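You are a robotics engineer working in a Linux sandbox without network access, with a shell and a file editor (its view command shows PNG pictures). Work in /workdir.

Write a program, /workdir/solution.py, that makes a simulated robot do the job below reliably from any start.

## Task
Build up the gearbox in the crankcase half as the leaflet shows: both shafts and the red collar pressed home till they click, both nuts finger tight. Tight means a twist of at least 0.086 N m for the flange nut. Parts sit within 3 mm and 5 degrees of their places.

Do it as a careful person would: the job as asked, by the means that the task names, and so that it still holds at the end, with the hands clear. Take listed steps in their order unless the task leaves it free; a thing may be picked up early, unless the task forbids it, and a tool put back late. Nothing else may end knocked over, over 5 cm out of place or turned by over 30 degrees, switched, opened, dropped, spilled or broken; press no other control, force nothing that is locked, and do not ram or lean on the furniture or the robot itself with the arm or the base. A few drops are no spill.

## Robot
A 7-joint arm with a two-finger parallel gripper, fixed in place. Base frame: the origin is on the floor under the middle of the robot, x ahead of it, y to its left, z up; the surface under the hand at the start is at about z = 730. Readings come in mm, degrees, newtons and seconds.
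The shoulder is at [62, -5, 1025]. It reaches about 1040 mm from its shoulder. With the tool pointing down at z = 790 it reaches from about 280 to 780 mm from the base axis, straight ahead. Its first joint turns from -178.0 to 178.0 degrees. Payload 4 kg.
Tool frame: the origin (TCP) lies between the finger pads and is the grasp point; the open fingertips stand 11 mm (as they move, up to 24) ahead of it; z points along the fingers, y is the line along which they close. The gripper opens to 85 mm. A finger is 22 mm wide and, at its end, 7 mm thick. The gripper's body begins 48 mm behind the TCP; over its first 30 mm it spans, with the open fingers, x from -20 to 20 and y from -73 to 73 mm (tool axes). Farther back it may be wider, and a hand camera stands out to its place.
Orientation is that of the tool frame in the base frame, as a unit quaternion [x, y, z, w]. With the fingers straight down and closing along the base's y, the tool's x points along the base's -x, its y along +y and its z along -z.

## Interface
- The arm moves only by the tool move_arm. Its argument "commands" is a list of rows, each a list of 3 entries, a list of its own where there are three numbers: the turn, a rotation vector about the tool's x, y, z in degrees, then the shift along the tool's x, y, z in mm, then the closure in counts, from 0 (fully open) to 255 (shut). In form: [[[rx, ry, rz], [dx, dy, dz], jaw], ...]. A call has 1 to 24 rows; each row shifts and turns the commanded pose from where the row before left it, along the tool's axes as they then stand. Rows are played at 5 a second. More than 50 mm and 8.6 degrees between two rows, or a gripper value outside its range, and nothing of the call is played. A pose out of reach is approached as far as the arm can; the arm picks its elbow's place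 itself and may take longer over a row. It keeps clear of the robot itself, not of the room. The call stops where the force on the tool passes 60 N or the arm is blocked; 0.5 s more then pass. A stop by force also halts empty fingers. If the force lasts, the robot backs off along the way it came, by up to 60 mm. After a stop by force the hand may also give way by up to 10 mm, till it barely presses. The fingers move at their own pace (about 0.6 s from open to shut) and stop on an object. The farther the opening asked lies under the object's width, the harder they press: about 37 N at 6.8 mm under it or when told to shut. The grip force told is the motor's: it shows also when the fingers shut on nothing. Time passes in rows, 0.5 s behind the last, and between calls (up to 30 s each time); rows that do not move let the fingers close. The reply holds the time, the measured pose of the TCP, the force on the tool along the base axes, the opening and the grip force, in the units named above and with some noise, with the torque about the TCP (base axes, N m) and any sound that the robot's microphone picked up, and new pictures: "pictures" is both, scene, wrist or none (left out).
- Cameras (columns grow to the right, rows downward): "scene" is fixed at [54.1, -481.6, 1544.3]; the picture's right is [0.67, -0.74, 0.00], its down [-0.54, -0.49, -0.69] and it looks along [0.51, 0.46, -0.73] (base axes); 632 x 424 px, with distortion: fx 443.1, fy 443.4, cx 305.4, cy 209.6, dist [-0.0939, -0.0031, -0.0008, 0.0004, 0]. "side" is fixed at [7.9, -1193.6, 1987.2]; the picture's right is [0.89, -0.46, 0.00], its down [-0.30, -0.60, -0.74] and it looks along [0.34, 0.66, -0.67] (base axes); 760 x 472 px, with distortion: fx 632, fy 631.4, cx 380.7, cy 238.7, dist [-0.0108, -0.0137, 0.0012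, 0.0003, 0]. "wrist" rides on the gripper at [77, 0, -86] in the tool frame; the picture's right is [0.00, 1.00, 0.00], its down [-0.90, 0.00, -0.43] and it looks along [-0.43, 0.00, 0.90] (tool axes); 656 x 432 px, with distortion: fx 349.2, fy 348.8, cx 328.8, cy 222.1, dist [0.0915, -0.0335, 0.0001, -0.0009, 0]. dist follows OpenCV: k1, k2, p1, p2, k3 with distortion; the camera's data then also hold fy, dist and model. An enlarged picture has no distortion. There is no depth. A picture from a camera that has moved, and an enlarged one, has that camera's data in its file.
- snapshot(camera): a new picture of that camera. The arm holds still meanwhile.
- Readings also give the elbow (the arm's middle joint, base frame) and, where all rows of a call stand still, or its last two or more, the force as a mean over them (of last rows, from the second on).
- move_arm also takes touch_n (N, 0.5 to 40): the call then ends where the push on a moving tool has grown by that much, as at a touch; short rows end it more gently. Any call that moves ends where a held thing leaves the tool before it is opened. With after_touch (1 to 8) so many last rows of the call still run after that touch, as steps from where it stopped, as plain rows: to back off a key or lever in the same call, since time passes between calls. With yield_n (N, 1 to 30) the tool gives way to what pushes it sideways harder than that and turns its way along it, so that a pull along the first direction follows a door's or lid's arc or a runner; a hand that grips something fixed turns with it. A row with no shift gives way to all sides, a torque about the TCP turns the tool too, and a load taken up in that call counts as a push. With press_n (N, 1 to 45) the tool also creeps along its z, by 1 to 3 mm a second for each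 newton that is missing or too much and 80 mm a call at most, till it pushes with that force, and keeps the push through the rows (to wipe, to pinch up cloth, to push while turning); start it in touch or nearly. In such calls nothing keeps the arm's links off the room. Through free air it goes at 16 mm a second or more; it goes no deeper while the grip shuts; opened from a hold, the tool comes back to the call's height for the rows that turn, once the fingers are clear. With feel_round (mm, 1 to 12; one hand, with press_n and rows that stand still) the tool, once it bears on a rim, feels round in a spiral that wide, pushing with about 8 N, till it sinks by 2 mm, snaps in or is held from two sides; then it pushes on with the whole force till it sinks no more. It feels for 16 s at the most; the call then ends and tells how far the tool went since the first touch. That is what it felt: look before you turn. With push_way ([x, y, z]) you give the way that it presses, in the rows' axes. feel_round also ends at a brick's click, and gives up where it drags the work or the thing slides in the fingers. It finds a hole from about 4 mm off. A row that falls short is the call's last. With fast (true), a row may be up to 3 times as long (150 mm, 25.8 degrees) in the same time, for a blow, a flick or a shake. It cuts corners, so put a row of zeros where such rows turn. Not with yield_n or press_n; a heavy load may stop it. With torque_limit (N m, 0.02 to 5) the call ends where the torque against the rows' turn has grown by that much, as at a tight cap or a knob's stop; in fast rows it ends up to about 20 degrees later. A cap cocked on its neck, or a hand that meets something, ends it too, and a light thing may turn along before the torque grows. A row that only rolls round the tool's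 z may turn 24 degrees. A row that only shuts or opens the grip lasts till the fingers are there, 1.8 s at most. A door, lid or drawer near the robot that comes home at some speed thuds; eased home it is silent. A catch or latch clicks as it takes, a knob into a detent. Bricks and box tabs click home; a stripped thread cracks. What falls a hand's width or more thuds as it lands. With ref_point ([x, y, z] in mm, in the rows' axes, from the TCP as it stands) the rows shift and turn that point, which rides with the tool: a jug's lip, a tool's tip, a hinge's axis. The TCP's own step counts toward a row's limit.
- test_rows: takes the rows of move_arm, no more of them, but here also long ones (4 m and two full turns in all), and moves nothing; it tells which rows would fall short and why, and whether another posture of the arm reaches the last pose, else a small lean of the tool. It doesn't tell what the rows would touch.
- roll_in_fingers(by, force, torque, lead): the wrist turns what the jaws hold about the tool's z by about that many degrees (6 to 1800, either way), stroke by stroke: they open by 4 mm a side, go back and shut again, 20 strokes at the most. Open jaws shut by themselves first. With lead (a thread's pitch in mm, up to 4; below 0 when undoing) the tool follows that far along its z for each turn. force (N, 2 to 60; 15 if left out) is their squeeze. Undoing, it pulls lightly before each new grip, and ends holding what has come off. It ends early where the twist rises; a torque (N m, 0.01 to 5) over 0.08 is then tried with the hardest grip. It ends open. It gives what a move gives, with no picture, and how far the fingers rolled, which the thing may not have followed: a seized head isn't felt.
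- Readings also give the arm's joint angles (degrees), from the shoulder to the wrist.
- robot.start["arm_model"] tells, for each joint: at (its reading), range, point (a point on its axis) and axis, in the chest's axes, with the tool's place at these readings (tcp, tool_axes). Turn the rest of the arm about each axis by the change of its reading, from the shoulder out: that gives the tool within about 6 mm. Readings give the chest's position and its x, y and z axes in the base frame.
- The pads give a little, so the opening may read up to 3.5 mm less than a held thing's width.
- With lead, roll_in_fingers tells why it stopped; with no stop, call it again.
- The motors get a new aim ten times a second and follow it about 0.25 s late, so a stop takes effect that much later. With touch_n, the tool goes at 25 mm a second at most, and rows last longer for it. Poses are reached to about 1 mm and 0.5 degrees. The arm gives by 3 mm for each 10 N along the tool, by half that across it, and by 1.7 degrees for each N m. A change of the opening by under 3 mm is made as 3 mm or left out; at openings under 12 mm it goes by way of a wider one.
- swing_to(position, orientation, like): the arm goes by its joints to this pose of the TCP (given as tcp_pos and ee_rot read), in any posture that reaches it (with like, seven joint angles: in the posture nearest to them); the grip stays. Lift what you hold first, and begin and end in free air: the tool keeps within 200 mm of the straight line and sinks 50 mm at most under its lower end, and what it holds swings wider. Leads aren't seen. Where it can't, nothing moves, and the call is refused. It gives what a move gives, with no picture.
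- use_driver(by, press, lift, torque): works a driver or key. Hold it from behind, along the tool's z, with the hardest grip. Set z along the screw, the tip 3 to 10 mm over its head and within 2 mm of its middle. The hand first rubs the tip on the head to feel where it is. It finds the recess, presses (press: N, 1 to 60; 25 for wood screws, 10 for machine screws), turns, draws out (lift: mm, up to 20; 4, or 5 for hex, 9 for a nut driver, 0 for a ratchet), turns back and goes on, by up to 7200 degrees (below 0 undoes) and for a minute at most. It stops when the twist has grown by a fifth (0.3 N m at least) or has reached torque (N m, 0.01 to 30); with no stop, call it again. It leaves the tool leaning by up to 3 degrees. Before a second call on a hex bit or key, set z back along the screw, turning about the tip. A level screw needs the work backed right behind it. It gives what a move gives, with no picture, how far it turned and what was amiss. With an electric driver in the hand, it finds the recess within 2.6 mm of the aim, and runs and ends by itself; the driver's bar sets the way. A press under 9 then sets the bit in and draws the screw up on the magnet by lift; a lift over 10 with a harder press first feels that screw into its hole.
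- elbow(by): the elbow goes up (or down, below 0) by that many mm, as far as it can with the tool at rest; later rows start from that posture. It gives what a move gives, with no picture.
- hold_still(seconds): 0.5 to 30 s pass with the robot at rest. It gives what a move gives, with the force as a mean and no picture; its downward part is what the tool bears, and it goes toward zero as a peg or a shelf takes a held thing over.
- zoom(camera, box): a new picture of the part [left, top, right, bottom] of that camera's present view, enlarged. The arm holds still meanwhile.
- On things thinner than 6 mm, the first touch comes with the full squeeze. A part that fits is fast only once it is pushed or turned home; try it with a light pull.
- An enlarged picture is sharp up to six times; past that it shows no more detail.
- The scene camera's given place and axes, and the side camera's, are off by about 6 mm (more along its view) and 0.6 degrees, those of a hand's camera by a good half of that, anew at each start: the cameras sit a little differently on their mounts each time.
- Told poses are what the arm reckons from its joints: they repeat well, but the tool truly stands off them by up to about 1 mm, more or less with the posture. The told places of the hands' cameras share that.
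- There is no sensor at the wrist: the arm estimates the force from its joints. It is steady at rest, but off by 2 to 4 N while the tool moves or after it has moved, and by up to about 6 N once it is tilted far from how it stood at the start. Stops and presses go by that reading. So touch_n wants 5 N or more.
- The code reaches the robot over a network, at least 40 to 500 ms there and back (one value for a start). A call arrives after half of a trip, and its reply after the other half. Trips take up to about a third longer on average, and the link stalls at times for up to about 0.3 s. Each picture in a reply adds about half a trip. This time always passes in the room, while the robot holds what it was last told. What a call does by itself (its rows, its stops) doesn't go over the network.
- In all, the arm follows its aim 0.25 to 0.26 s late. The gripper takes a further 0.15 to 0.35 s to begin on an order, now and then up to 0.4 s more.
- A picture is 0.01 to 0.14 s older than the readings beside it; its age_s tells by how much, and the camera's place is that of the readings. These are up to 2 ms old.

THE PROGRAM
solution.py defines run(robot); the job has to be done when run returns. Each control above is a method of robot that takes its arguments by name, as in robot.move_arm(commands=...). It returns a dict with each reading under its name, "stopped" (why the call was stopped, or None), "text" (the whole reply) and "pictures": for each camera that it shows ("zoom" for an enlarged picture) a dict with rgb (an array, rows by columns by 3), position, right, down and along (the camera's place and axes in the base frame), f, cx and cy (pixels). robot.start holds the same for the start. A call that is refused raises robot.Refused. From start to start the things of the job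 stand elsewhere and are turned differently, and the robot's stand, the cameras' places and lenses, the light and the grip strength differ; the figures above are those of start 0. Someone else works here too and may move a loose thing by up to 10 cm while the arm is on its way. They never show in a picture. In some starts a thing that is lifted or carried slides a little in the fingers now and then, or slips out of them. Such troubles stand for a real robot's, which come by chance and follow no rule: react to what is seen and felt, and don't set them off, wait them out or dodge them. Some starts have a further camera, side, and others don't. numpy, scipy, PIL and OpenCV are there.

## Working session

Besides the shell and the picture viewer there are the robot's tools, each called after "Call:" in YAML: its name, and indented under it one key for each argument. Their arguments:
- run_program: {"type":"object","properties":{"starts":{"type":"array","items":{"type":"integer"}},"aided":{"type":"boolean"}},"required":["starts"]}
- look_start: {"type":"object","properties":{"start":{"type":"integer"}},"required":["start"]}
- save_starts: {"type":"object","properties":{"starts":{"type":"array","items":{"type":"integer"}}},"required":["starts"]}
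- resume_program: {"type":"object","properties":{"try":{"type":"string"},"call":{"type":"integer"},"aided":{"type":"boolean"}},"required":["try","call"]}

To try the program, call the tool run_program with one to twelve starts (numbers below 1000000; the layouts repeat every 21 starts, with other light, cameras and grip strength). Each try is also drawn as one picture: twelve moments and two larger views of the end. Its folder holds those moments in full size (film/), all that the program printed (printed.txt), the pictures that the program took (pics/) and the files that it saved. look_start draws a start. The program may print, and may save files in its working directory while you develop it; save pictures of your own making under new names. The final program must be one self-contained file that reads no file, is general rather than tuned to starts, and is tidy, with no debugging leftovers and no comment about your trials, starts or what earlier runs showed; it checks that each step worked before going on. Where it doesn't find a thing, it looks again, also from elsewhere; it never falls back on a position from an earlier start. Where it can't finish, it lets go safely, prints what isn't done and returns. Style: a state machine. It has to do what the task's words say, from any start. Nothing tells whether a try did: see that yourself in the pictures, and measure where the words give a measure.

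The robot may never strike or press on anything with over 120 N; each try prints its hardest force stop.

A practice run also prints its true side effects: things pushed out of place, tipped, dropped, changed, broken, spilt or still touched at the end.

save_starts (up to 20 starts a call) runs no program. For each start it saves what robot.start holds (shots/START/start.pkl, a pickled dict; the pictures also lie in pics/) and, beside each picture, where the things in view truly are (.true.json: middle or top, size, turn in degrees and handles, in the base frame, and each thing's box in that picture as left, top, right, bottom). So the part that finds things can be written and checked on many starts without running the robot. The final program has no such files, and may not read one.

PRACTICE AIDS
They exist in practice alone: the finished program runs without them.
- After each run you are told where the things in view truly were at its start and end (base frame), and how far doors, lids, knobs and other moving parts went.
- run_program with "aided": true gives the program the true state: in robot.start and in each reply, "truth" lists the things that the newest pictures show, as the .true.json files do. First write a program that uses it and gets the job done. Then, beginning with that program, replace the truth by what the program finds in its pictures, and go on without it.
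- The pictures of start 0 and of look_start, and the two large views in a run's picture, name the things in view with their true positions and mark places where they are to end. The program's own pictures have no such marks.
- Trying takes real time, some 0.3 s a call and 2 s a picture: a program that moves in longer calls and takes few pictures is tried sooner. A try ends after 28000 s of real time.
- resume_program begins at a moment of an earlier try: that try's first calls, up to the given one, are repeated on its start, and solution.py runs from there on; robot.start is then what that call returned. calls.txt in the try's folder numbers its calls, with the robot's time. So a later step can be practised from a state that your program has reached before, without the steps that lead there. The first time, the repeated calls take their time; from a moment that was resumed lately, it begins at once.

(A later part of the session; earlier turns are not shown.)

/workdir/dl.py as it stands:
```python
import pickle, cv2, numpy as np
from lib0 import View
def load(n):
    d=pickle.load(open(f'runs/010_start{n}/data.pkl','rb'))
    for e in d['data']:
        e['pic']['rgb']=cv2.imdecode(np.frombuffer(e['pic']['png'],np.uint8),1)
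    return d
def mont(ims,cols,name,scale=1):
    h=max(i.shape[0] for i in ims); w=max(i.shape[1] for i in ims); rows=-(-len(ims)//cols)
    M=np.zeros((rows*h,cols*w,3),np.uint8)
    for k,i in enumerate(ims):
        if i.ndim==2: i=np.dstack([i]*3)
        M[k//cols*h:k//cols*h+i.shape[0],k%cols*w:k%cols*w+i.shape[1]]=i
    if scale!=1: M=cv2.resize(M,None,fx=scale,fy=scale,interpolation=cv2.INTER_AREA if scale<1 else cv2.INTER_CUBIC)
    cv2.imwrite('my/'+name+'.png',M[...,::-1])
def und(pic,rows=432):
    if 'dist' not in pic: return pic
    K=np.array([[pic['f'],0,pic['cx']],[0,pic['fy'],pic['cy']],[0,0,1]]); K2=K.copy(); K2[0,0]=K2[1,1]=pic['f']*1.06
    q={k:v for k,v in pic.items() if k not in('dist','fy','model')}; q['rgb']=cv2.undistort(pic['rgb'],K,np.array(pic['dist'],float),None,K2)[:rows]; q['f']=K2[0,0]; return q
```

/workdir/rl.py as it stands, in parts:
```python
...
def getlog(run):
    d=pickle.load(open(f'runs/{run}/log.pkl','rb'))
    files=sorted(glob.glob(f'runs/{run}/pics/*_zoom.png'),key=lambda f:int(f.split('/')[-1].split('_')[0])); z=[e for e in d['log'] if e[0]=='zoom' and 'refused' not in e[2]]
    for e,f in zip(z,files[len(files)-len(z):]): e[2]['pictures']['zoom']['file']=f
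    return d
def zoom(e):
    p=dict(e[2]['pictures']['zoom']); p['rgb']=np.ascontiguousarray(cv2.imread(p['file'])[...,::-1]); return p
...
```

Call:
run_program:
  starts: [1,3,4,7,8,13,14,15,16,17,18,19]

```text
start 1: the program ran to its end; ended at 2133 s after 706 calls; force stops 0; side effects: none; picture: runs/017_start1/film.png
truly, at the start (base frame, mm): crankcase half middle [674.0, -3.0, 787.0], turned -69.0 degrees; red ringed bright gear middle [453.0, 144.0, 736.0], turned -107.0 degrees; red ringed dark gear middle [430.0, 226.0, 736.0], turned 77.0 degrees; yellow ringed bright gear middle [753.0, 184.0, 736.0], turned -34.0 degrees; yellow ringed dark gear middle [690.0, -265.0, 736.0], turned 16.0 degrees; green ringed bright gear middle [485.0, 39.0, 736.0], turned -65.0 degrees; green ringed dark gear middle [739.0, 386.0, 736.0], turned 108.0 degrees; blue ringed bright gear middle [760.0, 270.0, 736.0], turned -164.0 degrees; blue ringed dark gear middle [521.0, -66.0, 736.0], turned -162.0 degrees; small bronze spacer middle [470.0, -226.0, 735.0], turned -124.0 degrees; large bronze spacer middle [378.0, 307.0, 735.0], turned 67.0 degrees; distance tube middle [428.0, 440.0, 757.0], turned 127.0 degrees; distance tube middle [458.0, -182.0, 757.0], turned 128.0 degrees; bearing bridge middle [832.0, 426.0, 735.0], turned -81.0 degrees; black oil seal middle [819.0, -12.0, 734.0], turned -8.0 degrees; front sprocket middle [376.0, -20.0, 735.0], turned 39.0 degrees
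truly, at the end (base frame, mm): crankcase half middle [674.0, -3.0, 787.0], turned -68.0 degrees; red ringed bright gear middle [667.0, 17.0, 768.0], turned -63.0 degrees; red ringed dark gear middle [682.0, -22.0, 768.0], turned 38.0 degrees; yellow ringed bright gear middle [667.0, 16.0, 780.0], turned -84.0 degrees; yellow ringed dark gear middle [682.0, -22.0, 780.0], turned 115.0 degrees; green ringed bright gear middle [667.0, 17.0, 792.0], turned -10.0 degrees; green ringed dark gear middle [682.0, -23.0, 792.0], turned 30.0 degrees; blue ringed bright gear middle [667.0, 17.0, 804.0], turned 141.0 degrees; blue ringed dark gear middle [682.0, -22.0, 804.0], turned 21.0 degrees; large bronze spacer middle [682.0, -22.0, 815.0], turned 133.0 degrees; distance tube middle [644.0, 75.0, 793.0], turned -169.0 degrees; distance tube middle [705.0, -80.0, 793.0], turned 145.0 degrees; bearing bridge middle [675.0, -3.0, 826.0], turned -68.0 degrees; black oil seal middle [682.0, -22.0, 835.0], turned -61.0 degrees; front sprocket middle [682.0, -22.0, 844.0], turned 154.0 degrees; bright input shaft middle [667.0, 17.0, 790.0], turned -8.0 degrees

start 3: the program ran to its end; ended at 2156 s after 831 calls; force stops 0; side effects: none; picture: runs/017_start3/film.png
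truly, at the start (base frame, mm): crankcase half middle [619.0, 13.0, 787.0], turned -90.0 degrees; red ringed bright gear middle [458.0, 16.0, 736.0], turned 71.0 degrees; red ringed dark gear middle [597.0, 415.0, 736.0], turned 116.0 degrees; yellow ringed bright gear middle [485.0, 140.0, 736.0], turned -95.0 degrees; yellow ringed dark gear middle [475.0, -91.0, 736.0], turned -59.0 degrees; green ringed bright gear middle [577.0, -251.0, 736.0], turned -158.0 degrees; green ringed dark gear middle [735.0, 68.0, 736.0], turned 25.0 degrees; blue ringed bright gear middle [553.0, 253.0, 736.0], turned 20.0 degrees; blue ringed dark gear middle [653.0, -290.0, 736.0], turned 130.0 degrees; small bronze spacer middle [700.0, -230.0, 735.0], turned 102.0 degrees; large bronze spacer middle [792.0, 289.0, 735.0], turned 176.0 degrees; distance tube middle [783.0, 336.0, 757.0], turned 65.0 degrees; distance tube middle [658.0, -229.0, 757.0], turned 115.0 degrees; bearing bridge middle [773.0, -82.0, 735.0], turned 69.0 degrees; black oil seal middle [505.0, -269.0, 734.0], turned 169.0 degrees; front sprocket middle [823.0, 66.0, 735.0], turned -86.0 degrees
truly, at the end (base frame, mm): crankcase half middle [619.0, 13.0, 787.0], turned -90.0 degrees; red ringed bright gear middle [619.0, 34.0, 768.0], turned -95.0 degrees; red ringed dark gear middle [620.0, -8.0, 768.0], turned 150.0 degrees; yellow ringed bright gear middle [620.0, 34.0, 780.0], turned 61.0 degrees; yellow ringed dark gear middle [619.0, -9.0, 780.0], turned -93.0 degrees; green ringed bright gear middle [620.0, 34.0, 792.0], turned -10.0 degrees; green ringed dark gear middle [619.0, -9.0, 792.0], turned 89.0 degrees; blue ringed bright gear middle [620.0, 34.0, 804.0], turned 46.0 degrees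; blue ringed dark gear middle [620.0, -9.0, 804.0], turned -61.0 degrees; small bronze spacer middle [619.0, 34.0, 815.0], turned -109.0 degrees; large bronze spacer middle [620.0, -9.0, 815.0], turned 88.0 degrees; distance tube middle [620.0, -70.0, 793.0], turned 111.0 degrees; distance tube middle [619.0, 95.0, 793.0], turned -156.0 degrees; bearing bridge middle [619.0, 12.0, 826.0], turned -90.0 degrees; black oil seal middle [620.0, -9.0, 835.0], turned -40.0 degrees; front sprocket middle [823.0, 66.0, 735.0], turned -86.0 degrees
The large spacer slipped from the fingers.
The flange nut slipped from the fingers.
Not done: flange nut, front sprocket, red collar

start 4: the program ran to its end; ended at 1348 s after 544 calls; force stops 0; side effects: none; picture: runs/017_start4/film.png
truly, at the start (base frame, mm): crankcase half middle [621.0, -15.0, 787.0], turned -89.0 degrees; red ringed bright gear middle [518.0, -21.0, 736.0], turned -8.0 degrees; red ringed dark gear middle [758.0, 345.0, 736.0], turned -123.0 degrees; yellow ringed bright gear middle [619.0, 239.0, 736.0], turned 59.0 degrees; yellow ringed dark gear middle [608.0, -182.0, 736.0], turned -164.0 degrees; green ringed bright gear middle [391.0, -32.0, 736.0], turned -94.0 degrees; green ringed dark gear middle [504.0, 53.0, 736.0], turned 100.0 degrees; blue ringed bright gear middle [486.0, 180.0, 736.0], turned 73.0 degrees; blue ringed dark gear middle [701.0, -277.0, 736.0], turned 75.0 degrees; small bronze spacer middle [457.0, -213.0, 735.0], turned -153.0 degrees; large bronze spacer middle [809.0, 274.0, 735.0], turned 89.0 degrees; distance tube middle [822.0, 140.0, 757.0], turned -54.0 degrees; distance tube middle [759.0, -303.0, 757.0], turned -58.0 degrees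; bearing bridge middle [746.0, 13.0, 735.0], turned -83.0 degrees; black oil seal middle [539.0, -373.0, 734.0], turned -108.0 degrees; front sprocket middle [732.0, -197.0, 735.0], turned -40.0 degrees
truly, at the end (base frame, mm): crankcase half middle [621.0, -16.0, 787.0], turned -89.0 degrees; red ringed bright gear middle [621.0, 6.0, 768.0], turned 71.0 degrees; red ringed dark gear middle [621.0, -37.0, 768.0], turned 146.0 degrees; yellow ringed bright gear middle [621.0, 5.0, 780.0], turned 96.0 degrees; yellow ringed dark gear middle [621.0, -37.0, 780.0], turned -117.0 degrees; green ringed bright gear middle [621.0, 5.0, 792.0], turned -3.0 degrees; green ringed dark gear middle [621.0, -37.0, 792.0], turned 163.0 degrees; blue ringed bright gear middle [621.0, 6.0, 804.0], turned -136.0 degrees; blue ringed dark gear middle [622.0, -37.0, 804.0], turned -119.0 degrees; small bronze spacer middle [524.0, -160.0, 740.0], turned -77.0 degrees; large bronze spacer middle [809.0, 274.0, 735.0], turned 89.0 degrees; distance tube middle [621.0, 67.0, 793.0], turned -114.0 degrees; distance tube middle [622.0, -98.0, 793.0], turned 25.0 degrees; bearing bridge middle [746.0, 13.0, 735.0], turned -83.0 degrees; black oil seal middle [539.0, -373.0, 734.0], turned -108.0 degrees; front sprocket middle [732.0, -197.0, 735.0], turned -40.0 degrees
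The small spacer slipped from the fingers.
Not done: small spacer, large spacer, bearing bridge, oil seal, flange nut, flange nut, front sprocket, red collar

start 7: the program ran to its end; ended at 2003 s after 898 calls; force stops 0; side effects: none; picture: runs/017_start7/film.png
truly, at the start (base frame, mm): crankcase half middle [624.0, 128.0, 787.0], turned -180.0 degrees; red ringed bright gear middle [576.0, -19.0, 736.0], turned -44.0 degrees; red ringed dark gear middle [624.0, 363.0, 736.0], turned -91.0 degrees; yellow ringed bright gear middle [456.0, 362.0, 736.0], turned 75.0 degrees; yellow ringed dark gear middle [586.0, 264.0, 736.0], turned 20.0 degrees; green ringed bright gear middle [669.0, -27.0, 736.0], turned -33.0 degrees; green ringed dark gear middle [544.0, 400.0, 736.0], turned 44.0 degrees; blue ringed bright gear middle [774.0, 410.0, 736.0], turned 175.0 degrees; blue ringed dark gear middle [398.0, -204.0, 736.0], turned -91.0 degrees; small bronze spacer middle [570.0, -199.0, 735.0], turned 24.0 degrees; large bronze spacer middle [451.0, 98.0, 735.0], turned -167.0 degrees; distance tube middle [458.0, 424.0, 757.0], turned -142.0 degrees; distance tube middle [392.0, -17.0, 757.0], turned 137.0 degrees; bearing bridge middle [819.0, -67.0, 735.0], turned -86.0 degrees; black oil seal middle [621.0, -274.0, 734.0], turned 77.0 degrees; front sprocket middle [712.0, -132.0, 735.0], turned -78.0 degrees
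truly, at the end (base frame, mm): crankcase half middle [620.0, 125.0, 787.0], turned 180.0 degrees; red ringed bright gear middle [641.0, 125.0, 768.0], turned 33.0 degrees; red ringed dark gear middle [599.0, 125.0, 768.0], turned -88.0 degrees; yellow ringed bright gear middle [641.0, 125.0, 780.0], turned 23.0 degrees; yellow ringed dark gear middle [599.0, 125.0, 780.0], turned -2.0 degrees; green ringed bright gear middle [641.0, 125.0, 792.0], turned -27.0 degrees; green ringed dark gear middle [599.0, 125.0, 792.0], turned -118.0 degrees; blue ringed bright gear middle [641.0, 125.0, 804.0], turned 101.0 degrees; blue ringed dark gear middle [599.0, 125.0, 804.0], turned -165.0 degrees; small bronze spacer middle [570.0, -199.0, 735.0], turned 24.0 degrees; large bronze spacer middle [451.0, 98.0, 735.0], turned -167.0 degrees; distance tube middle [704.0, 125.0, 793.0], turned -156.0 degrees; distance tube middle [559.0, 98.0, 771.0], turned 84.0 degrees; bearing bridge middle [819.0, -67.0, 735.0], turned -86.0 degrees; black oil seal middle [621.0, -274.0, 734.0], turned 77.0 degrees; front sprocket middle [712.0, -132.0, 735.0], turned -78.0 degrees
The yellow ringed dark gear slipped from the fingers.
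The green ringed dark gear slipped from the fingers.
The distance tube slipped from the fingers.
Not done: distance tube, small spacer, large spacer, bearing bridge, oil seal, flange nut, flange nut, front sprocket, red collar

start 8: the program ran to its end; ended at 1857 s after 633 calls; force stops 0; side effects: none; picture: runs/017_start8/film.png
truly, at the start (base frame, mm): crankcase half middle [620.0, 100.0, 787.0], turned -90.0 degrees; red ringed bright gear middle [760.0, -14.0, 736.0], turned 132.0 degrees; red ringed dark gear middle [664.0, 320.0, 736.0], turned -44.0 degrees; yellow ringed bright gear middle [516.0, 123.0, 736.0], turned 7.0 degrees; yellow ringed dark gear middle [377.0, -17.0, 736.0], turned 84.0 degrees; green ringed bright gear middle [434.0, 91.0, 736.0], turned -32.0 degrees; green ringed dark gear middle [570.0, 432.0, 736.0], turned 5.0 degrees; blue ringed bright gear middle [550.0, 268.0, 736.0], turned -104.0 degrees; blue ringed dark gear middle [705.0, -119.0, 736.0], turned 169.0 degrees; small bronze spacer middle [726.0, -228.0, 735.0], turned 61.0 degrees; large bronze spacer middle [467.0, 456.0, 735.0], turned -160.0 degrees; distance tube middle [520.0, 199.0, 757.0], turned 138.0 degrees; distance tube middle [624.0, -213.0, 757.0], turned -92.0 degrees; bearing bridge middle [784.0, 133.0, 735.0], turned -69.0 degrees; black oil seal middle [775.0, -138.0, 734.0], turned -52.0 degrees; front sprocket middle [595.0, -82.0, 735.0], turned 156.0 degrees
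truly, at the end (base frame, mm): crankcase half middle [619.0, 100.0, 787.0], turned -90.0 degrees; red ringed bright gear middle [619.0, 121.0, 768.0], turned -140.0 degrees; red ringed dark gear middle [620.0, 78.0, 768.0], turned -20.0 degrees; yellow ringed bright gear middle [619.0, 121.0, 780.0], turned 55.0 degrees; yellow ringed dark gear middle [620.0, 78.0, 780.0], turned -15.0 degrees; green ringed bright gear middle [620.0, 121.0, 792.0], turned 20.0 degrees; green ringed dark gear middle [619.0, 79.0, 792.0], turned 80.0 degrees; blue ringed bright gear middle [620.0, 121.0, 804.0], turned -62.0 degrees; blue ringed dark gear middle [620.0, 79.0, 804.0], turned -100.0 degrees; small bronze spacer middle [620.0, 121.0, 815.0], turned -150.0 degrees; large bronze spacer middle [620.0, 79.0, 815.0], turned -100.0 degrees; distance tube middle [620.0, 183.0, 793.0], turned -137.0 degrees; distance tube middle [619.0, 17.0, 793.0], turned 174.0 degrees; bearing bridge middle [619.0, 99.0, 826.0], turned -90.0 degrees; black oil seal middle [619.0, 79.0, 835.0], turned 3.0 degrees; front sprocket middle [620.0, 78.0, 844.0], turned -56.0 degrees
The yellow ringed dark gear slipped from the fingers.

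start 13: the program ran to its end; ended at 2351 s after 835 calls; force stops 0; side effects: none; picture: runs/017_start13/film.png
truly, at the start (base frame, mm): crankcase half middle [623.0, -127.0, 787.0], turned -97.0 degrees; red ringed bright gear middle [486.0, -144.0, 736.0], turned -132.0 degrees; red ringed dark gear middle [411.0, 168.0, 736.0], turned 70.0 degrees; yellow ringed bright gear middle [427.0, -223.0, 736.0], turned -69.0 degrees; yellow ringed dark gear middle [774.0, -436.0, 736.0], turned 48.0 degrees; green ringed bright gear middle [648.0, -391.0, 736.0], turned 35.0 degrees; green ringed dark gear middle [791.0, 5.0, 736.0], turned -10.0 degrees; blue ringed bright gear middle [443.0, -27.0, 736.0], turned -12.0 degrees; blue ringed dark gear middle [415.0, -376.0, 736.0], turned -10.0 degrees; small bronze spacer middle [480.0, -322.0, 735.0], turned 61.0 degrees; large bronze spacer middle [571.0, 26.0, 735.0], turned -161.0 degrees; distance tube middle [550.0, 177.0, 757.0], turned -169.0 degrees; distance tube middle [668.0, -321.0, 757.0], turned 22.0 degrees; bearing bridge middle [765.0, -162.0, 735.0], turned 95.0 degrees; black oil seal middle [495.0, -424.0, 734.0], turned -178.0 degrees; front sprocket middle [662.0, -477.0, 735.0], turned -58.0 degrees
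truly, at the end (base frame, mm): crankcase half middle [623.0, -127.0, 787.0], turned -97.0 degrees; red ringed dark gear middle [620.0, -148.0, 768.0], turned -18.0 degrees; yellow ringed bright gear middle [626.0, -106.0, 780.0], turned 159.0 degrees; yellow ringed dark gear middle [620.0, -148.0, 780.0], turned -14.0 degrees; green ringed bright gear middle [626.0, -106.0, 792.0], turned 147.0 degrees; green ringed dark gear middle [620.0, -148.0, 792.0], turned 45.0 degrees; blue ringed bright gear middle [626.0, -106.0, 804.0], turned 70.0 degrees; blue ringed dark gear middle [621.0, -147.0, 804.0], turned 148.0 degrees; large bronze spacer middle [621.0, -147.0, 815.0], turned -17.0 degrees; distance tube middle [613.0, -209.0, 793.0], turned 139.0 degrees; distance tube middle [634.0, -45.0, 793.0], turned 148.0 degrees; bearing bridge middle [623.0, -126.0, 826.0], turned -97.0 degrees; black oil seal middle [621.0, -147.0, 835.0], turned 4.0 degrees; front sprocket middle [621.0, -148.0, 844.0], turned 1.0 degrees; bright input shaft middle [626.0, -106.0, 790.0], turned -38.0 degrees; dark output shaft middle [620.0, -148.0, 803.0], turned -38.0 degrees
The oil seal slipped from the fingers.
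The front sprocket slipped from the fingers.

start 14: the program did not end by itself; ended at 482 s after 197 calls; force stops 0; side effects: gb gear in0 is still touched; picture: runs/017_start14/film.png
truly, at the start (base frame, mm): crankcase half middle [617.0, 48.0, 787.0], turned -92.0 degrees; red ringed bright gear middle [435.0, -225.0, 736.0], turned 8.0 degrees; red ringed dark gear middle [801.0, 429.0, 736.0], turned 26.0 degrees; yellow ringed bright gear middle [355.0, 198.0, 736.0], turned 77.0 degrees; yellow ringed dark gear middle [433.0, 87.0, 736.0], turned 173.0 degrees; green ringed bright gear middle [484.0, -66.0, 736.0], turned 80.0 degrees; green ringed dark gear middle [446.0, 192.0, 736.0], turned -89.0 degrees; blue ringed bright gear middle [559.0, 212.0, 736.0], turned -159.0 degrees; blue ringed dark gear middle [521.0, -234.0, 736.0], turned 25.0 degrees; small bronze spacer middle [681.0, -203.0, 735.0], turned 25.0 degrees; large bronze spacer middle [560.0, 347.0, 735.0], turned 168.0 degrees; distance tube middle [661.0, 228.0, 757.0], turned 81.0 degrees; distance tube middle [753.0, -150.0, 757.0], turned 141.0 degrees; bearing bridge middle [756.0, 6.0, 735.0], turned -95.0 degrees; black oil seal middle [512.0, -325.0, 734.0], turned -172.0 degrees; front sprocket middle [572.0, -145.0, 735.0], turned 7.0 degrees
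truly, at the end (base frame, mm): crankcase half middle [617.0, 48.0, 787.0], turned -92.0 degrees; red ringed bright gear middle [618.0, 70.0, 881.0], turned 156.0 degrees; red ringed dark gear middle [801.0, 429.0, 736.0], turned 26.0 degrees; yellow ringed bright gear middle [355.0, 198.0, 736.0], turned 77.0 degrees; yellow ringed dark gear middle [433.0, 87.0, 736.0], turned 173.0 degrees; green ringed bright gear middle [484.0, -66.0, 736.0], turned 80.0 degrees; green ringed dark gear middle [446.0, 192.0, 736.0], turned -89.0 degrees; blue ringed bright gear middle [559.0, 212.0, 736.0], turned -159.0 degrees; blue ringed dark gear middle [521.0, -234.0, 736.0], turned 25.0 degrees; small bronze spacer middle [681.0, -203.0, 735.0], turned 25.0 degrees; large bronze spacer middle [560.0, 347.0, 735.0], turned 168.0 degrees; distance tube middle [661.0, 228.0, 757.0], turned 81.0 degrees; distance tube middle [753.0, -150.0, 757.0], turned 141.0 degrees; bearing bridge middle [756.0, 6.0, 735.0], turned -95.0 degrees; black oil seal middle [512.0, -325.0, 734.0], turned -172.0 degrees; front sprocket middle [572.0, -145.0, 735.0], turned 7.0 degrees

start 15: the program ran to its end; ended at 1845 s after 658 calls; force stops 0; side effects: none; picture: runs/017_start15/film.png
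truly, at the start (base frame, mm): crankcase half middle [601.0, 15.0, 787.0], turned -85.0 degrees; red ringed bright gear middle [807.0, -329.0, 736.0], turned -111.0 degrees; red ringed dark gear middle [373.0, 397.0, 736.0], turned 26.0 degrees; yellow ringed bright gear middle [525.0, 243.0, 736.0], turned 70.0 degrees; yellow ringed dark gear middle [816.0, 21.0, 736.0], turned -104.0 degrees; green ringed bright gear middle [449.0, -33.0, 736.0], turned 77.0 degrees; green ringed dark gear middle [630.0, 409.0, 736.0], turned -77.0 degrees; blue ringed bright gear middle [784.0, 205.0, 736.0], turned -9.0 degrees; blue ringed dark gear middle [483.0, 98.0, 736.0], turned 52.0 degrees; small bronze spacer middle [566.0, -148.0, 735.0], turned -153.0 degrees; large bronze spacer middle [405.0, 223.0, 735.0], turned -120.0 degrees; distance tube middle [731.0, 336.0, 757.0], turned -96.0 degrees; distance tube middle [717.0, -194.0, 757.0], turned 82.0 degrees; bearing bridge middle [740.0, 50.0, 735.0], turned -90.0 degrees; black oil seal middle [487.0, -201.0, 734.0], turned 60.0 degrees; front sprocket middle [764.0, -104.0, 735.0], turned -47.0 degrees
truly, at the end (base frame, mm): crankcase half middle [601.0, 15.0, 787.0], turned -85.0 degrees; red ringed bright gear middle [600.0, 36.0, 768.0], turned -164.0 degrees; red ringed dark gear middle [603.0, -6.0, 768.0], turned 103.0 degrees; yellow ringed bright gear middle [600.0, 37.0, 780.0], turned 151.0 degrees; yellow ringed dark gear middle [603.0, -6.0, 780.0], turned -160.0 degrees; green ringed bright gear middle [600.0, 37.0, 792.0], turned 55.0 degrees; green ringed dark gear middle [603.0, -5.0, 792.0], turned -126.0 degrees; blue ringed bright gear middle [600.0, 36.0, 804.0], turned -76.0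 degrees; blue ringed dark gear middle [603.0, -6.0, 804.0], turned 108.0 degrees; small bronze spacer middle [600.0, 36.0, 815.0], turned -86.0 degrees; large bronze spacer middle [603.0, -6.0, 815.0], turned 168.0 degrees; distance tube middle [594.0, 99.0, 793.0], turned -168.0 degrees; distance tube middle [608.0, -68.0, 793.0], turned 8.0 degrees; bearing bridge middle [601.0, 16.0, 826.0], turned -85.0 degrees; black oil seal middle [603.0, -5.0, 835.0], turned -146.0 degrees; front sprocket middle [604.0, -5.0, 844.0], turned 16.0 degrees
The red collar slipped from the fingers.

start 16: the program ran to its end; ended at 1717 s after 775 calls; force stops 0; side effects: none; picture: runs/017_start16/film.png
truly, at the start (base frame, mm): crankcase half middle [587.0, -33.0, 787.0], turned -88.0 degrees; red ringed bright gear middle [596.0, -276.0, 736.0], turned -154.0 degrees; red ringed dark gear middle [820.0, 264.0, 736.0], turned 72.0 degrees; yellow ringed bright gear middle [575.0, 304.0, 736.0], turned 93.0 degrees; yellow ringed dark gear middle [713.0, -158.0, 736.0], turned -81.0 degrees; green ringed bright gear middle [804.0, -315.0, 736.0], turned -105.0 degrees; green ringed dark gear middle [451.0, 14.0, 736.0], turned -33.0 degrees; blue ringed bright gear middle [474.0, 231.0, 736.0], turned -47.0 degrees; blue ringed dark gear middle [624.0, -196.0, 736.0], turned 40.0 degrees; small bronze spacer middle [568.0, -195.0, 735.0], turned 39.0 degrees; large bronze spacer middle [796.0, 391.0, 735.0], turned 4.0 degrees; distance tube middle [447.0, 146.0, 757.0], turned 7.0 degrees; distance tube middle [476.0, -185.0, 757.0], turned -12.0 degrees; bearing bridge middle [766.0, -11.0, 735.0], turned -94.0 degrees; black oil seal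 middle [699.0, -425.0, 734.0], turned -134.0 degrees; front sprocket middle [383.0, -251.0, 735.0], turned 147.0 degrees
truly, at the end (base frame, mm): crankcase half middle [587.0, -33.0, 787.0], turned -88.0 degrees; red ringed bright gear middle [587.0, -11.0, 768.0], turned -74.0 degrees; red ringed dark gear middle [588.0, -54.0, 768.0], turned -26.0 degrees; yellow ringed bright gear middle [586.0, -12.0, 780.0], turned 175.0 degrees; yellow ringed dark gear middle [588.0, -54.0, 780.0], turned 63.0 degrees; green ringed bright gear middle [587.0, -12.0, 792.0], turned -149.0 degrees; green ringed dark gear middle [588.0, -54.0, 792.0], turned 152.0 degrees; blue ringed bright gear middle [587.0, -12.0, 804.0], turned 31.0 degrees; blue ringed dark gear middle [588.0, -54.0, 804.0], turned 165.0 degrees; small bronze spacer middle [587.0, -12.0, 815.0], turned -169.0 degrees; large bronze spacer middle [588.0, -54.0, 815.0], turned -84.0 degrees; distance tube middle [591.0, -116.0, 793.0], turned 40.0 degrees; distance tube middle [585.0, 51.0, 793.0], turned 47.0 degrees; bearing bridge middle [587.0, -33.0, 826.0], turned -88.0 degrees; black oil seal middle [699.0, -425.0, 734.0], turned -134.0 degrees; front sprocket middle [383.0, -251.0, 735.0], turned 147.0 degrees
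Not done: oil seal, flange nut, flange nut, front sprocket, red collar

start 17: the program ran to its end; ended at 2458 s after 1136 calls; force stops 0; side effects: none; picture: runs/017_start17/film.png
truly, at the start (base frame, mm): crankcase half middle [648.0, -24.0, 787.0], turned -86.0 degrees; red ringed bright gear middle [625.0, -204.0, 736.0], turned -7.0 degrees; red ringed dark gear middle [551.0, 276.0, 736.0], turned -115.0 degrees; yellow ringed bright gear middle [435.0, 242.0, 736.0], turned -175.0 degrees; yellow ringed dark gear middle [497.0, -71.0, 736.0], turned -160.0 degrees; green ringed bright gear middle [688.0, -224.0, 736.0], turned 139.0 degrees; green ringed dark gear middle [794.0, 253.0, 736.0], turned 22.0 degrees; blue ringed bright gear middle [488.0, 18.0, 736.0], turned 178.0 degrees; blue ringed dark gear middle [376.0, 58.0, 736.0], turned -54.0 degrees; small bronze spacer middle [442.0, -143.0, 735.0], turned 95.0 degrees; large bronze spacer middle [633.0, 178.0, 735.0], turned 79.0 degrees; distance tube middle [719.0, 359.0, 757.0], turned -59.0 degrees; distance tube middle [726.0, -353.0, 757.0], turned 0.0 degrees; bearing bridge middle [797.0, -100.0, 735.0], turned -75.0 degrees; black oil seal middle [675.0, -295.0, 734.0], turned -104.0 degrees; front sprocket middle [408.0, -310.0, 735.0], turned -10.0 degrees
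truly, at the end (base frame, mm): crankcase half middle [648.0, -24.0, 787.0], turned -86.0 degrees; red ringed bright gear middle [647.0, -3.0, 768.0], turned 85.0 degrees; red ringed dark gear middle [649.0, -45.0, 768.0], turned -65.0 degrees; yellow ringed bright gear middle [647.0, -3.0, 780.0], turned -102.0 degrees; yellow ringed dark gear middle [650.0, -45.0, 780.0], turned -4.0 degrees; green ringed bright gear middle [647.0, -3.0, 792.0], turned -66.0 degrees; green ringed dark gear middle [649.0, -45.0, 792.0], turned -64.0 degrees; blue ringed bright gear middle [646.0, -3.0, 804.0], turned 140.0 degrees; blue ringed dark gear middle [650.0, -45.0, 804.0], turned 27.0 degrees; small bronze spacer middle [647.0, -3.0, 815.0], turned -95.0 degrees; large bronze spacer middle [650.0, -45.0, 815.0], turned 158.0 degrees; distance tube middle [642.0, 59.0, 793.0], turned -134.0 degrees; distance tube middle [654.0, -106.0, 793.0], turned 65.0 degrees; bearing bridge middle [648.0, -25.0, 826.0], turned -86.0 degrees; black oil seal middle [649.0, -45.0, 835.0], turned 49.0 degrees; front sprocket middle [408.0, -310.0, 735.0], turned -10.0 degrees
Not done: oil seal, flange nut, flange nut, front sprocket, red collar

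start 18: the program did not end by itself; ended at 688 s after 321 calls; force stops 0; side effects: gb gear in2 is still touched; picture: runs/017_start18/film.png
truly, at the start (base frame, mm): crankcase half middle [608.0, -68.0, 787.0], turned -94.0 degrees; red ringed bright gear middle [494.0, 26.0, 736.0], turned 23.0 degrees; red ringed dark gear middle [812.0, 178.0, 736.0], turned -19.0 degrees; yellow ringed bright gear middle [461.0, 115.0, 736.0], turned -12.0 degrees; yellow ringed dark gear middle [492.0, -336.0, 736.0], turned -13.0 degrees; green ringed bright gear middle [487.0, -431.0, 736.0], turned -168.0 degrees; green ringed dark gear middle [448.0, 412.0, 736.0], turned -26.0 degrees; blue ringed bright gear middle [814.0, 82.0, 736.0], turned 11.0 degrees; blue ringed dark gear middle [475.0, -69.0, 736.0], turned 4.0 degrees; small bronze spacer middle [483.0, -160.0, 735.0], turned 165.0 degrees; large bronze spacer middle [502.0, 284.0, 735.0], turned 101.0 degrees; distance tube middle [489.0, 235.0, 757.0], turned 1.0 degrees; distance tube middle [617.0, -330.0, 757.0], turned -70.0 degrees; bearing bridge middle [743.0, -76.0, 735.0], turned 86.0 degrees; black oil seal middle [613.0, -423.0, 734.0], turned 156.0 degrees; front sprocket middle [655.0, -228.0, 735.0], turned 3.0 degrees
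truly, at the end (base frame, mm): crankcase half middle [608.0, -68.0, 787.0], turned -94.0 degrees; red ringed bright gear middle [609.0, -47.0, 768.0], turned 180.0 degrees; red ringed dark gear middle [606.0, -90.0, 768.0], turned -109.0 degrees; yellow ringed bright gear middle [609.0, -47.0, 780.0], turned 172.0 degrees; yellow ringed dark gear middle [606.0, -89.0, 780.0], turned 57.0 degrees; green ringed bright gear middle [609.0, -46.0, 879.0], turned -18.0 degrees; green ringed dark gear middle [448.0, 412.0, 736.0], turned -26.0 degrees; blue ringed bright gear middle [814.0, 82.0, 736.0], turned 11.0 degrees; blue ringed dark gear middle [475.0, -69.0, 736.0], turned 4.0 degrees; small bronze spacer middle [483.0, -160.0, 735.0], turned 165.0 degrees; large bronze spacer middle [502.0, 284.0, 735.0], turned 101.0 degrees; distance tube middle [489.0, 235.0, 757.0], turned 1.0 degrees; distance tube middle [617.0, -330.0, 757.0], turned -70.0 degrees; bearing bridge middle [743.0, -76.0, 735.0], turned 86.0 degrees; black oil seal middle [613.0, -423.0, 734.0], turned 156.0 degrees; front sprocket middle [655.0, -228.0, 735.0], turned 3.0 degrees

start 19: the program ran to its end; ended at 2478 s after 1082 calls; force stops 0; side effects: none; picture: runs/017_start19/film.png
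truly, at the start (base frame, mm): crankcase half middle [572.0, 120.0, 787.0], turned -176.0 degrees; red ringed bright gear middle [495.0, -2.0, 736.0], turned -3.0 degrees; red ringed dark gear middle [632.0, 307.0, 736.0], turned 9.0 degrees; yellow ringed bright gear middle [538.0, 393.0, 736.0], turned 161.0 degrees; yellow ringed dark gear middle [660.0, -98.0, 736.0], turned -69.0 degrees; green ringed bright gear middle [566.0, -64.0, 736.0], turned 31.0 degrees; green ringed dark gear middle [411.0, 274.0, 736.0], turned -75.0 degrees; blue ringed bright gear middle [813.0, 339.0, 736.0], turned -94.0 degrees; blue ringed dark gear middle [755.0, -178.0, 736.0], turned 4.0 degrees; small bronze spacer middle [582.0, -224.0, 735.0], turned -5.0 degrees; large bronze spacer middle [613.0, 471.0, 735.0], turned -5.0 degrees; distance tube middle [767.0, 189.0, 757.0], turned -46.0 degrees; distance tube middle [526.0, -128.0, 757.0], turned -76.0 degrees; bearing bridge middle [773.0, 53.0, 735.0], turned -67.0 degrees; black oil seal middle [580.0, -289.0, 734.0], turned 84.0 degrees; front sprocket middle [675.0, -200.0, 735.0], turned 101.0 degrees
truly, at the end (base frame, mm): crankcase half middle [572.0, 121.0, 787.0], turned -176.0 degrees; red ringed bright gear middle [593.0, 122.0, 768.0], turned 93.0 degrees; red ringed dark gear middle [551.0, 119.0, 768.0], turned 19.0 degrees; yellow ringed bright gear middle [593.0, 122.0, 780.0], turned 156.0 degrees; yellow ringed dark gear middle [551.0, 119.0, 780.0], turned -87.0 degrees; green ringed bright gear middle [593.0, 122.0, 792.0], turned 117.0 degrees; green ringed dark gear middle [551.0, 119.0, 792.0], turned 6.0 degrees; blue ringed bright gear middle [592.0, 122.0, 804.0], turned 30.0 degrees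; blue ringed dark gear middle [551.0, 119.0, 804.0], turned 23.0 degrees; small bronze spacer middle [582.0, -224.0, 735.0], turned -5.0 degrees; large bronze spacer middle [613.0, 471.0, 735.0], turned -5.0 degrees; distance tube middle [767.0, 189.0, 757.0], turned -46.0 degrees; distance tube middle [526.0, -128.0, 757.0], turned -76.0 degrees; bearing bridge middle [773.0, 53.0, 735.0], turned -67.0 degrees; black oil seal middle [580.0, -289.0, 734.0], turned 84.0 degrees; front sprocket middle [675.0, -200.0, 735.0], turned 101.0 degrees
The red ringed bright gear slipped from the fingers.
The yellow ringed bright gear slipped from the fingers.
Not done: blue ringed dark gear, distance tube, distance tube, small spacer, large spacer, bearing bridge, oil seal, flange nut, flange nut, front sprocket, red collar
```

```bash
cd /workdir; ls runs/017_start14 runs/017_start18; cat runs/017_start14/printed.txt runs/017_start18/printed.txt; tail -4 runs/017_start14/calls.txt | cut -c1-250; tail -3 runs/017_start18/calls.txt | cut -c1-250; cat my/t22_*.txt | cut -c1-200; ls my/*.pkl; free -m; ps aux --sort=-rss | head -5 | cut -c1-200; dmesg 2>/dev/null | tail -5
```

```text
runs/017_start14:
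calls.txt
film
film.png
pics
printed.txt
solution.py

runs/017_start18:
calls.txt
film
film.png
pics
printed.txt
solution.py
194 414.2 s move_arm
195 446.6 s move_arm
196 481.6 s move_arm
197 481.9 s zoom
319 685.8 s move_arm
320 686.1 s zoom
321 688.1 s zoom
The yellow ringed bright gear slipped from the fingers.
The yellow ringed dark gear slipped from the fingers.
The green ringed bright gear slipped from the fingers.
Not done: green ringed bright gear, green ringed dark gear, blue ringed bright gear, blue ringed dark gear, distance tube, distance tube, small spacer, large spacer, bearing bridge, oil seal, flange n
The bright shaft slipped from the fingers.
The yellow ringed bright gear slipped from the fingers.
The yellow ringed bright gear slipped from the fingers.
The yellow ringed dark gear slipped from the fingers.
The yellow ringed dark gear slipped from the fingers.
The green ringed bright gear slipped from the fingers.
The green ringed dark gear slipped from the fingers.
The blue ringed bright gear slipped from the fingers.
The blue ringed dark gear slipped from the fingers.
Not done: blue ringed dark gear, distance tube, distance tube, small spacer, large spacer, bearing bridge, oil seal, flange nut, flange nut, front sprocket, red collar
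The yellow ringed bright gear slipped from the fingers.
The yellow ringed dark gear slipped from the fingers.
The green ringed bright gear slipped from the fingers.
The blue ringed dark gear slipped from the fingers.
Not done: blue ringed dark gear, distance tube, distance tube, small spacer, large spacer, bearing bridge, oil seal, flange nut, flange nut, front sprocket, red collar
The bright shaft slipped from the fingers.
The yellow ringed bright gear slipped from the fingers.
Not done: yellow ringed bright gear, yellow ringed dark gear, green ringed bright gear, green ringed dark gear, blue ringed bright gear, blue ringed dark gear, distance tube, distance tube, small spac
my/cals.pkl
my/cols.pkl
my/rum_016_start2.pkl
my/rum_016_start4.pkl
my/rum_016_start6.pkl
my/rum_016_start7.pkl
my/rum_016_start9.pkl
               total        used        free      shared  buff/cache   available
Mem:            3984         313        3739          13         111        3671
Swap:              0           0           0
USER       PID %CPU %MEM    VSZ   RSS TTY      STAT START   TIME COMMAND
root         1  0.6  0.3  65424 13396 ?        S<Ll Dec23   3:39 /process_api --firecracker-init --addr 0.0.0.0:2024 --max-ws-buffer-size 32768 --block-local-connections --log-vsock-port 5002 --contro
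agent    26641  0.0  0.1   7112  4216 ?        R    07:40   0:00 ps aux --sort=-rss
agent    26643  0.0  0.0   7696  3420 ?        S    07:40   0:00 cut -c1-200
```

```bash
cd /workdir && for s in 1 3 4 7 8 13 15 16 17 19; do echo "=== $s"; python3 sm.py 017_start$s | sed -E 's/ringed //g; s/ FIND_CASE@[0-9]+//g; s/stopped in row [0-9]+: //g' | cut -c1-620; done
```

```text
=== 1
dark..; dark..2.25 0.75; brig..2.25 1.0; red bright gear t206: FIND@104 PICK@107 CARRY@112 THREAD@116 [123 it sank and be] CHECK@124 level=0.5 NEXT@129
red ..0.5; yell..0.0; yellow dark gear t367: FIND@180 PICK@183 FIND@189 PICK@194 CARRY@199 THREAD@203 CHECK@208 level=0.25 NEXT@213
gree..-0.5; green dark gear t490: FIND@238 PICK@241 CARRY@247 THREAD@251 CHECK@261 level=8.0 MESH@266 CHECK@276 level=0.5 NEXT@281
blue..-0.75; blue..-0.5; dist..0.25; dist..-0.75; smal..0.0; larg..0.0; bearing bridge t1059: FIND@432 PICK@435 RAKE@435 SURVEY@435 FIND@453 PICK@456 RAKE@456 SURVEY@456 FIND@481 PICK@484 RAKE@484 FIND@491 PICK@496 RAKE@496 FIND@503 PICK@508 CARRY@514 THREAD@518 CHECK@526 level=-0.25 NEXT@531
oil ..0.25; flan..6.75 -0.25; flan..6.5 0.25; fron..-0.75; red collar t2011: FIND@659 PICK@662 CARRY@667 CARRY@671 THREAD@676 CHECK@684 level=1.0 PRESS@689 <snap> CHECK@699 level=0.25 NEXT@705
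 t2124: FINISH@705

=== 3
dark..; dark..1.5 1.0; brig..2.75 1.25; red ..0.0; red ..1.0; yell..-0.5; yellow dark gear t310: FIND@177 PICK@180 CARRY@185 THREAD@189 CHECK@198 level=6.25 MESH@203 CHECK@214 level=0.5 NEXT@219
gree..0.0; green dark gear t429: FIND@241 PICK@244 CARRY@249 THREAD@253 CHECK@260 level=7.25 MESH@265 CHECK@272 level=1.0 NEXT@277
blue..-0.75; blue..-0.5; dist..1.5; dist..-0.25; smal..1.0; large spacer t866: FIND@396 PICK@399 CARRY@405 [406 the held thing] CHECK@406 level=None SURVEY@411 FIND@429 PICK@432 CARRY@437 THREAD@441 CHECK@447 level=0.25 NEXT@452
bear..0.25; oil ..-0.75; flange nut t1117: FIND@498 PICK@501 CARRY@508 <thud> [510 the held thing] CHECK@510 level=None SURVEY@514 FIND@532 PICK@535 FIND@541 PICK@546 FIND@552 PICK@557 CARRY@562 SET_DOWN@562 FIND@567 PICK@572 RAKE@572 FIND@580 PICK@589 CARRY@594 THREAD@599 CHECK@602 level=5.75 TIGHTEN@607 CHECK@623 level=-1.75 NEXT@628
flange nut t1620: FIND@628 SURVEY@639 FIND@657 PICK@660 RAKE@660 FIND@667 PICK@676 RAKE@676 FIND@683 PICK@692 RAKE@692 FIND@700 PICK@709 RAKE@709 FIND@717 PICK@726 RAKE@726 FIND@733 PICK@742 RAKE@742 FIND@749 PICK@758 RAKE@758 FIND@765 PICK@774 RAKE@774 FIND@781 PICK@790 RAKE@790 FIND@797 PICK@806 RAKE@806 FIND@813 PICK@822 RAKE@822 FINISH@829

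=== 4
dark..; dark..1.0; brig..1.5 1.25; red bright gear t164: FIND@95 PICK@98 FIND@105 PICK@110 CARRY@115 THREAD@119 CHECK@124 level=0.25 NEXT@129
red ..1.0; yell..0.0; yellow dark gear t315: FIND@179 PICK@182 CARRY@187 THREAD@191 CHECK@199 level=6.5 MESH@204 CHECK@214 level=0.75 NEXT@219
gree..-0.5; green dark gear t469: FIND@240 PICK@243 CARRY@248 THREAD@252 CHECK@259 level=8.5 MESH@264 CHECK@275 level=1.0 NEXT@280
blue..-0.25; blue..-0.5; dist..-1.0; dist..1.0; small spacer t807: FIND@378 PICK@381 CARRY@386 <thud> [388 the held thing] CHECK@388 level=None SURVEY@392 FIND@410 PICK@413 RAKE@413 FIND@420 PICK@425 RAKE@425 FIND@432 PICK@437 RAKE@437 FIND@445 PICK@450 RAKE@450 FIND@457 PICK@462 RAKE@462 FIND@469 PICK@474 RAKE@474 FIND@481 PICK@486 RAKE@486 FIND@494 PICK@499 RAKE@499 FIND@506 PICK@511 RAKE@511 FIND@518 PICK@523 RAKE@523 FIND@530 PICK@535 RAKE@535 FINISH@542

=== 7
dark..; dark shaft t40: FIND@29 RUMMAGE@29 SURVEY@92 FIND@116 PICK@119 CARRY@124 THREAD@128 CHECK@133 level=0.5 PRESS@138 <snap> CHECK@148 level=0.0 NEXT@154
brig..1.75 1.25; red ..0.25; red ..0.0; yellow bright gear t499: FIND@242 PICK@245 CARRY@250 THREAD@254 [258 it sank and be] CHECK@259 level=0.75 NEXT@264
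yellow dark gear t558: FIND@264 PICK@267 CARRY@274 [275 the held thing] CHECK@275 level=None SURVEY@279 FIND@297 PICK@300 CARRY@305 THREAD@309 CHECK@315 level=0.75 NEXT@320
green bright gear t669: FIND@320 PICK@323 CARRY@329 THREAD@333 [337 it sank and be] CHECK@338 level=-1.0 NEXT@343
green dark gear t753: FIND@343 PICK@346 CARRY@351 <thud> [353 the held thing] CHECK@353 level=None SURVEY@357 FIND@375 RUMMAGE@387 PICK@401 CARRY@406 SET_DOWN@406 FIND@411 PICK@416 CARRY@421 THREAD@425 CHECK@434 level=0.0 NEXT@439
blue..0.25; blue dark gear t1041: FIND@461 PICK@464 CARRY@469 THREAD@473 [480 it sank and be] CHECK@481 level=1.0 NEXT@486
dist..0.25; distance tube t1161: FIND@510 PICK@517 CARRY@523 CARRY@527 <thud> [531 the held thing] CHECK@531 level=None SURVEY@535 FIND@553 RUMMAGE@565 SURVEY@628 FIND@652 PICK@655 RAKE@655 SURVEY@655 FIND@673 PICK@676 RAKE@676 SURVEY@676 FIND@701 PICK@704 RAKE@704 SURVEY@704 FIND@722 PICK@725 RAKE@725 SURVEY@725 FIND@750 PICK@753 RAKE@753 SURVEY@753 FIND@771 PICK@774 RAKE@774 SURVEY@774 FIND@799 PICK@802 RAKE@802 SURVEY@802 FIND@820 PICK@823 RAKE@823 SURVEY@823 FIND@848 PICK@851 RAKE@851 SURVEY@851 FIND@869 PICK@872 RAKE@872 SURVEY@872 FINISH@897

=== 8
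dark..; dark..1.75 0.5; bright shaft t124: FIND@68 PICK@71 CARRY@77 CARRY@81 THREAD@86 CHECK@91 level=1.25 PRESS@96 <snap> CHECK@106 level=0.75 NEXT@112
red bright gear t208: FIND@112 PICK@115 CARRY@120 THREAD@124 [129 it sank and be] CHECK@130 level=0.5 NEXT@135
red ..0.25; yell..1.0; yellow dark gear t360: FIND@183 PICK@186 CARRY@191 [193 the held thin] CHECK@193 level=None SURVEY@197 FIND@215 PICK@218 CARRY@223 THREAD@227 CHECK@236 level=0.0 NEXT@241
gree..-0.75; gree..1.0; blue..-0.25; blue..0.0; dist..-0.25; dist..1.0; smal..-0.25; larg..0.0; bear..0.0; oil ..2.0; flan..7.75 0.0; flan..5.25 -2.5; fron..-0.5; red collar t1766: FIND@595 PICK@598 CARRY@603 THREAD@607 CHECK@615 level=1.0 PRESS@620 <snap> CHECK@626 [627 the held thing] level=0.25 NEXT@632
 t1848: FINISH@632

=== 13
dark..; dark..3.25 1.25; brig..2.25 1.75; red ..1.5; red dark gear t248: FIND@131 PICK@134 CARRY@140 THREAD@144 CHECK@153 level=7.25 MESH@158 CHECK@170 level=0.75 NEXT@175
yell..0.0; yellow dark gear t388: FIND@197 PICK@200 CARRY@205 THREAD@209 CHECK@217 level=6.75 MESH@222 CHECK@233 level=0.5 NEXT@238
gree..-0.25; green dark gear t561: FIND@259 PICK@262 CARRY@267 THREAD@271 CHECK@278 level=8.0 MESH@283 CHECK@294 level=0.5 NEXT@299
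blue..0.75; blue..0.25; dist..-1.0; dist..-0.75; smal..-0.25; larg..-1.0; bear..0.25; oil seal t1127: FIND@463 PICK@466 CARRY@472 <thud> [474 the held thing] CHECK@474 level=None SURVEY@478 FIND@496 PICK@499 CARRY@504 THREAD@508 CHECK@512 level=0.75 NEXT@517
flange nut t1254: FIND@517 PICK@520 CARRY@525 THREAD@529 [533 it sank and be] CHECK@536 level=5.75 TIGHTEN@541 CHECK@557 level=-2.25 NEXT@562
flan..5.0 -2.0; front sprocket t1797: FIND@600 PICK@603 CARRY@609 <thud> [610 the held thing] CHECK@610 level=None SURVEY@614 FIND@632 PICK@635 CARRY@640 THREAD@644 CHECK@653 level=-0.75 NEXT@658
red collar t1921: FIND@658 SURVEY@670 FIND@688 RUMMAGE@700 SURVEY@763 FIND@788 PICK@799 CARRY@805 THREAD@809 CHECK@813 level=0.25 PRESS@818 <snap> CHECK@828 [829 the held thing] level=-0.5 NEXT@834
 t2344: FINISH@834

=== 15
dark..; dark..2.25 1.5; brig..2.5 1.5; red ..-0.25; red ..0.5; yell..-0.25; yell..1.0; gree..-0.75; green dark gear t420: FIND@227 PICK@230 FIND@236 PICK@241 CARRY@246 THREAD@250 CHECK@256 level=1.5 NEXT@261
blue..-0.5; blue dark gear t609: FIND@286 PICK@289 CARRY@295 THREAD@299 [306 it sank and be] CHECK@309 level=7.5 MESH@314 CHECK@321 level=1.25 NEXT@326
dist..1.5; dist..-0.25; smal..0.0; larg..0.25; bear..0.0; oil seal t1022: FIND@447 PICK@450 CARRY@455 THREAD@459 [466 it sank and be] CHECK@467 level=0.75 NEXT@472
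flan..6.25 -1.5; flan..7.25 -0.5; fron..-1.0; red collar t1686: FIND@586 PICK@589 CARRY@594 <thud> [596 the held thing] CHECK@596 level=None SURVEY@600 FIND@618 PICK@621 CARRY@627 THREAD@631 CHECK@636 level=1.0 PRESS@641 <snap> CHECK@651 [652 the held thing] level=0.5 NEXT@657
 t1838: FINISH@657

=== 16
dark..; dark..2.5 1.75; brig..2.75 1.75; red ..-0.25; red dark gear t248: FIND@132 PICK@135 CARRY@140 THREAD@144 CHECK@152 level=7.5 MESH@157 CHECK@169 level=0.25 NEXT@174
yellow bright gear t335: FIND@174 PICK@177 FIND@183 PICK@188 CARRY@193 THREAD@197 CHECK@201 level=0.25 NEXT@206
yellow dark gear t405: FIND@206 PICK@209 CARRY@215 THREAD@219 CHECK@228 level=7.75 MESH@233 CHECK@244 level=1.0 NEXT@249
gree..0.0; green dark gear t602: FIND@275 PICK@278 CARRY@286 THREAD@291 CHECK@299 level=7.5 MESH@304 CHECK@315 level=1.5 NEXT@320
blue..-0.25; blue..0.25; dist..0.0; dist..0.25; smal..-0.25; larg..0.75; bear..0.25; oil seal t1174: FIND@486 PICK@489 RAKE@489 SURVEY@489 FIND@507 PICK@510 RAKE@510 SURVEY@510 FIND@534 PICK@537 RAKE@537 SURVEY@537 FIND@555 PICK@558 RAKE@558 SURVEY@558 FIND@582 PICK@585 RAKE@585 SURVEY@585 FIND@603 PICK@606 RAKE@606 SURVEY@606 FIND@630 PICK@633 RAKE@633 SURVEY@633 FIND@651 PICK@654 RAKE@654 SURVEY@654 FIND@678 PICK@681 RAKE@681 SURVEY@681 FIND@699 PICK@702 RAKE@702 SURVEY@702 FIND@726 PICK@729 RAKE@729 SURVEY@729 FIND@747 PICK@750 RAKE@750 SURVEY@750 FINISH@774

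=== 17
dark..; dark..3.25 2.5; brig..2.75 2.0; red ..0.75; red dark gear t217: FIND@131 PICK@134 CARRY@139 THREAD@143 CHECK@152 level=7.25 MESH@157 CHECK@165 level=0.75 NEXT@170
yellow bright gear t290: FIND@170 PICK@173 CARRY@179 THREAD@183 [187 it sank and be] CHECK@188 level=0.5 NEXT@193
yell..0.5; gree..0.25; gree..1.0; blue..0.75; blue..0.25; dist..0.0; dist..2.25; smal..-0.75; larg..-0.25; bear..0.0; oil seal t924: FIND@439 PICK@442 CARRY@447 THREAD@451 CHECK@459 level=None SURVEY@464 FIND@482 RUMMAGE@498 SURVEY@560 FIND@584 RUMMAGE@597 PICK@618 RAKE@618 SURVEY@618 FIND@636 RUMMAGE@648 PICK@669 RAKE@669 SURVEY@669 FIND@693 RUMMAGE@706 PICK@720 RAKE@720 SURVEY@720 FIND@738 RUMMAGE@750 SURVEY@813 FIND@838 RUMMAGE@850 PICK@864 RAKE@864 SURVEY@864 FIND@882 RUMMAGE@894 PICK@908 RAKE@908 SURVEY@908 FIND@932 RUMMAGE@945 PICK@959 RAKE@959 SURVEY@959 FIND@977 RUMMAGE@989 PICK@1003 RAKE@1003 SURVEY@1003

=== 19
dark..; dark shaft t41: FIND@29 RUMMAGE@29 SURVEY@92 FIND@116 PICK@127 CARRY@134 THREAD@138 CHECK@143 level=None SURVEY@148 FIND@166 RUMMAGE@182 PICK@196 CARRY@201 SET_DOWN@201 FIND@207 PICK@212 CARRY@217 THREAD@221 CHECK@225 level=1.75 PRESS@230 <snap> CHECK@239 level=0.5 NEXT@245
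brig..2.0 1.25; red bright gear t622: FIND@279 PICK@286 CARRY@292 [293 the held thing] CHECK@293 level=None SURVEY@298 FIND@316 PICK@319 CARRY@325 THREAD@329 CHECK@338 level=0.25 NEXT@343
red ..1.25; yellow bright gear t826: FIND@366 PICK@369 CARRY@374 [375 the held thing] CHECK@375 level=None SURVEY@380 FIND@398 PICK@401 CARRY@406 THREAD@410 [415 it sank and be] CHECK@416 level=0.0 NEXT@421
yellow dark gear t941: FIND@421 PICK@424 CARRY@430 THREAD@434 CHECK@440 level=6.75 MESH@445 CHECK@452 level=0.0 NEXT@457
green bright gear t1033: FIND@457 PICK@460 CARRY@465 THREAD@469 [476 it sank and be] CHECK@477 level=0.0 NEXT@482
gree..0.5; blue..0.0; blue dark gear t1204: FIND@529 PICK@532 CARRY@537 THREAD@541 CHECK@546 level=None SURVEY@551 FIND@569 RUMMAGE@571 SURVEY@592 FIND@616 RUMMAGE@619 SURVEY@682 FIND@700 RUMMAGE@700 SURVEY@721 FIND@745 RUMMAGE@745 SURVEY@766 FIND@784 RUMMAGE@784 SURVEY@805 FIND@829 RUMMAGE@829 SURVEY@850 FIND@868 RUMMAGE@868 SURVEY@889 FIND@913 RUMMAGE@913 SURVEY@934 FIND@952 RUMMAGE@952 SURVEY@973 FIND@997 RUMMAGE@997 SURVEY@1018 FIND@1036 RUMMAGE@1036 SURVEY@1057 FINISH@1081
```

```bash
cd /workdir && python3 - <<'E'
from rl import *
ims=[]
for run,idx in (('017_start17',(459,464)),('017_start19',(546,551)),('017_start19',(143,148)),('017_start3',(655,660)),('017_start4',(411,413)),('017_start16',(486,489))):
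    d=getlog(run); L=d['log']
    z=[i for i in range(idx[0],idx[1]+1) if L[i][0]=='zoom']
    print(run,z)
    for i in z[-2:]: ims.append(zoom(L[i])['rgb'])
mont(ims,4,'a',0.6)
E
```

```text
017_start17 [463, 464]
017_start19 [550, 551]
017_start19 [147, 148]
017_start3 [656, 657, 659, 660]
017_start4 [412, 413]
017_start16 [486, 488, 489]
```

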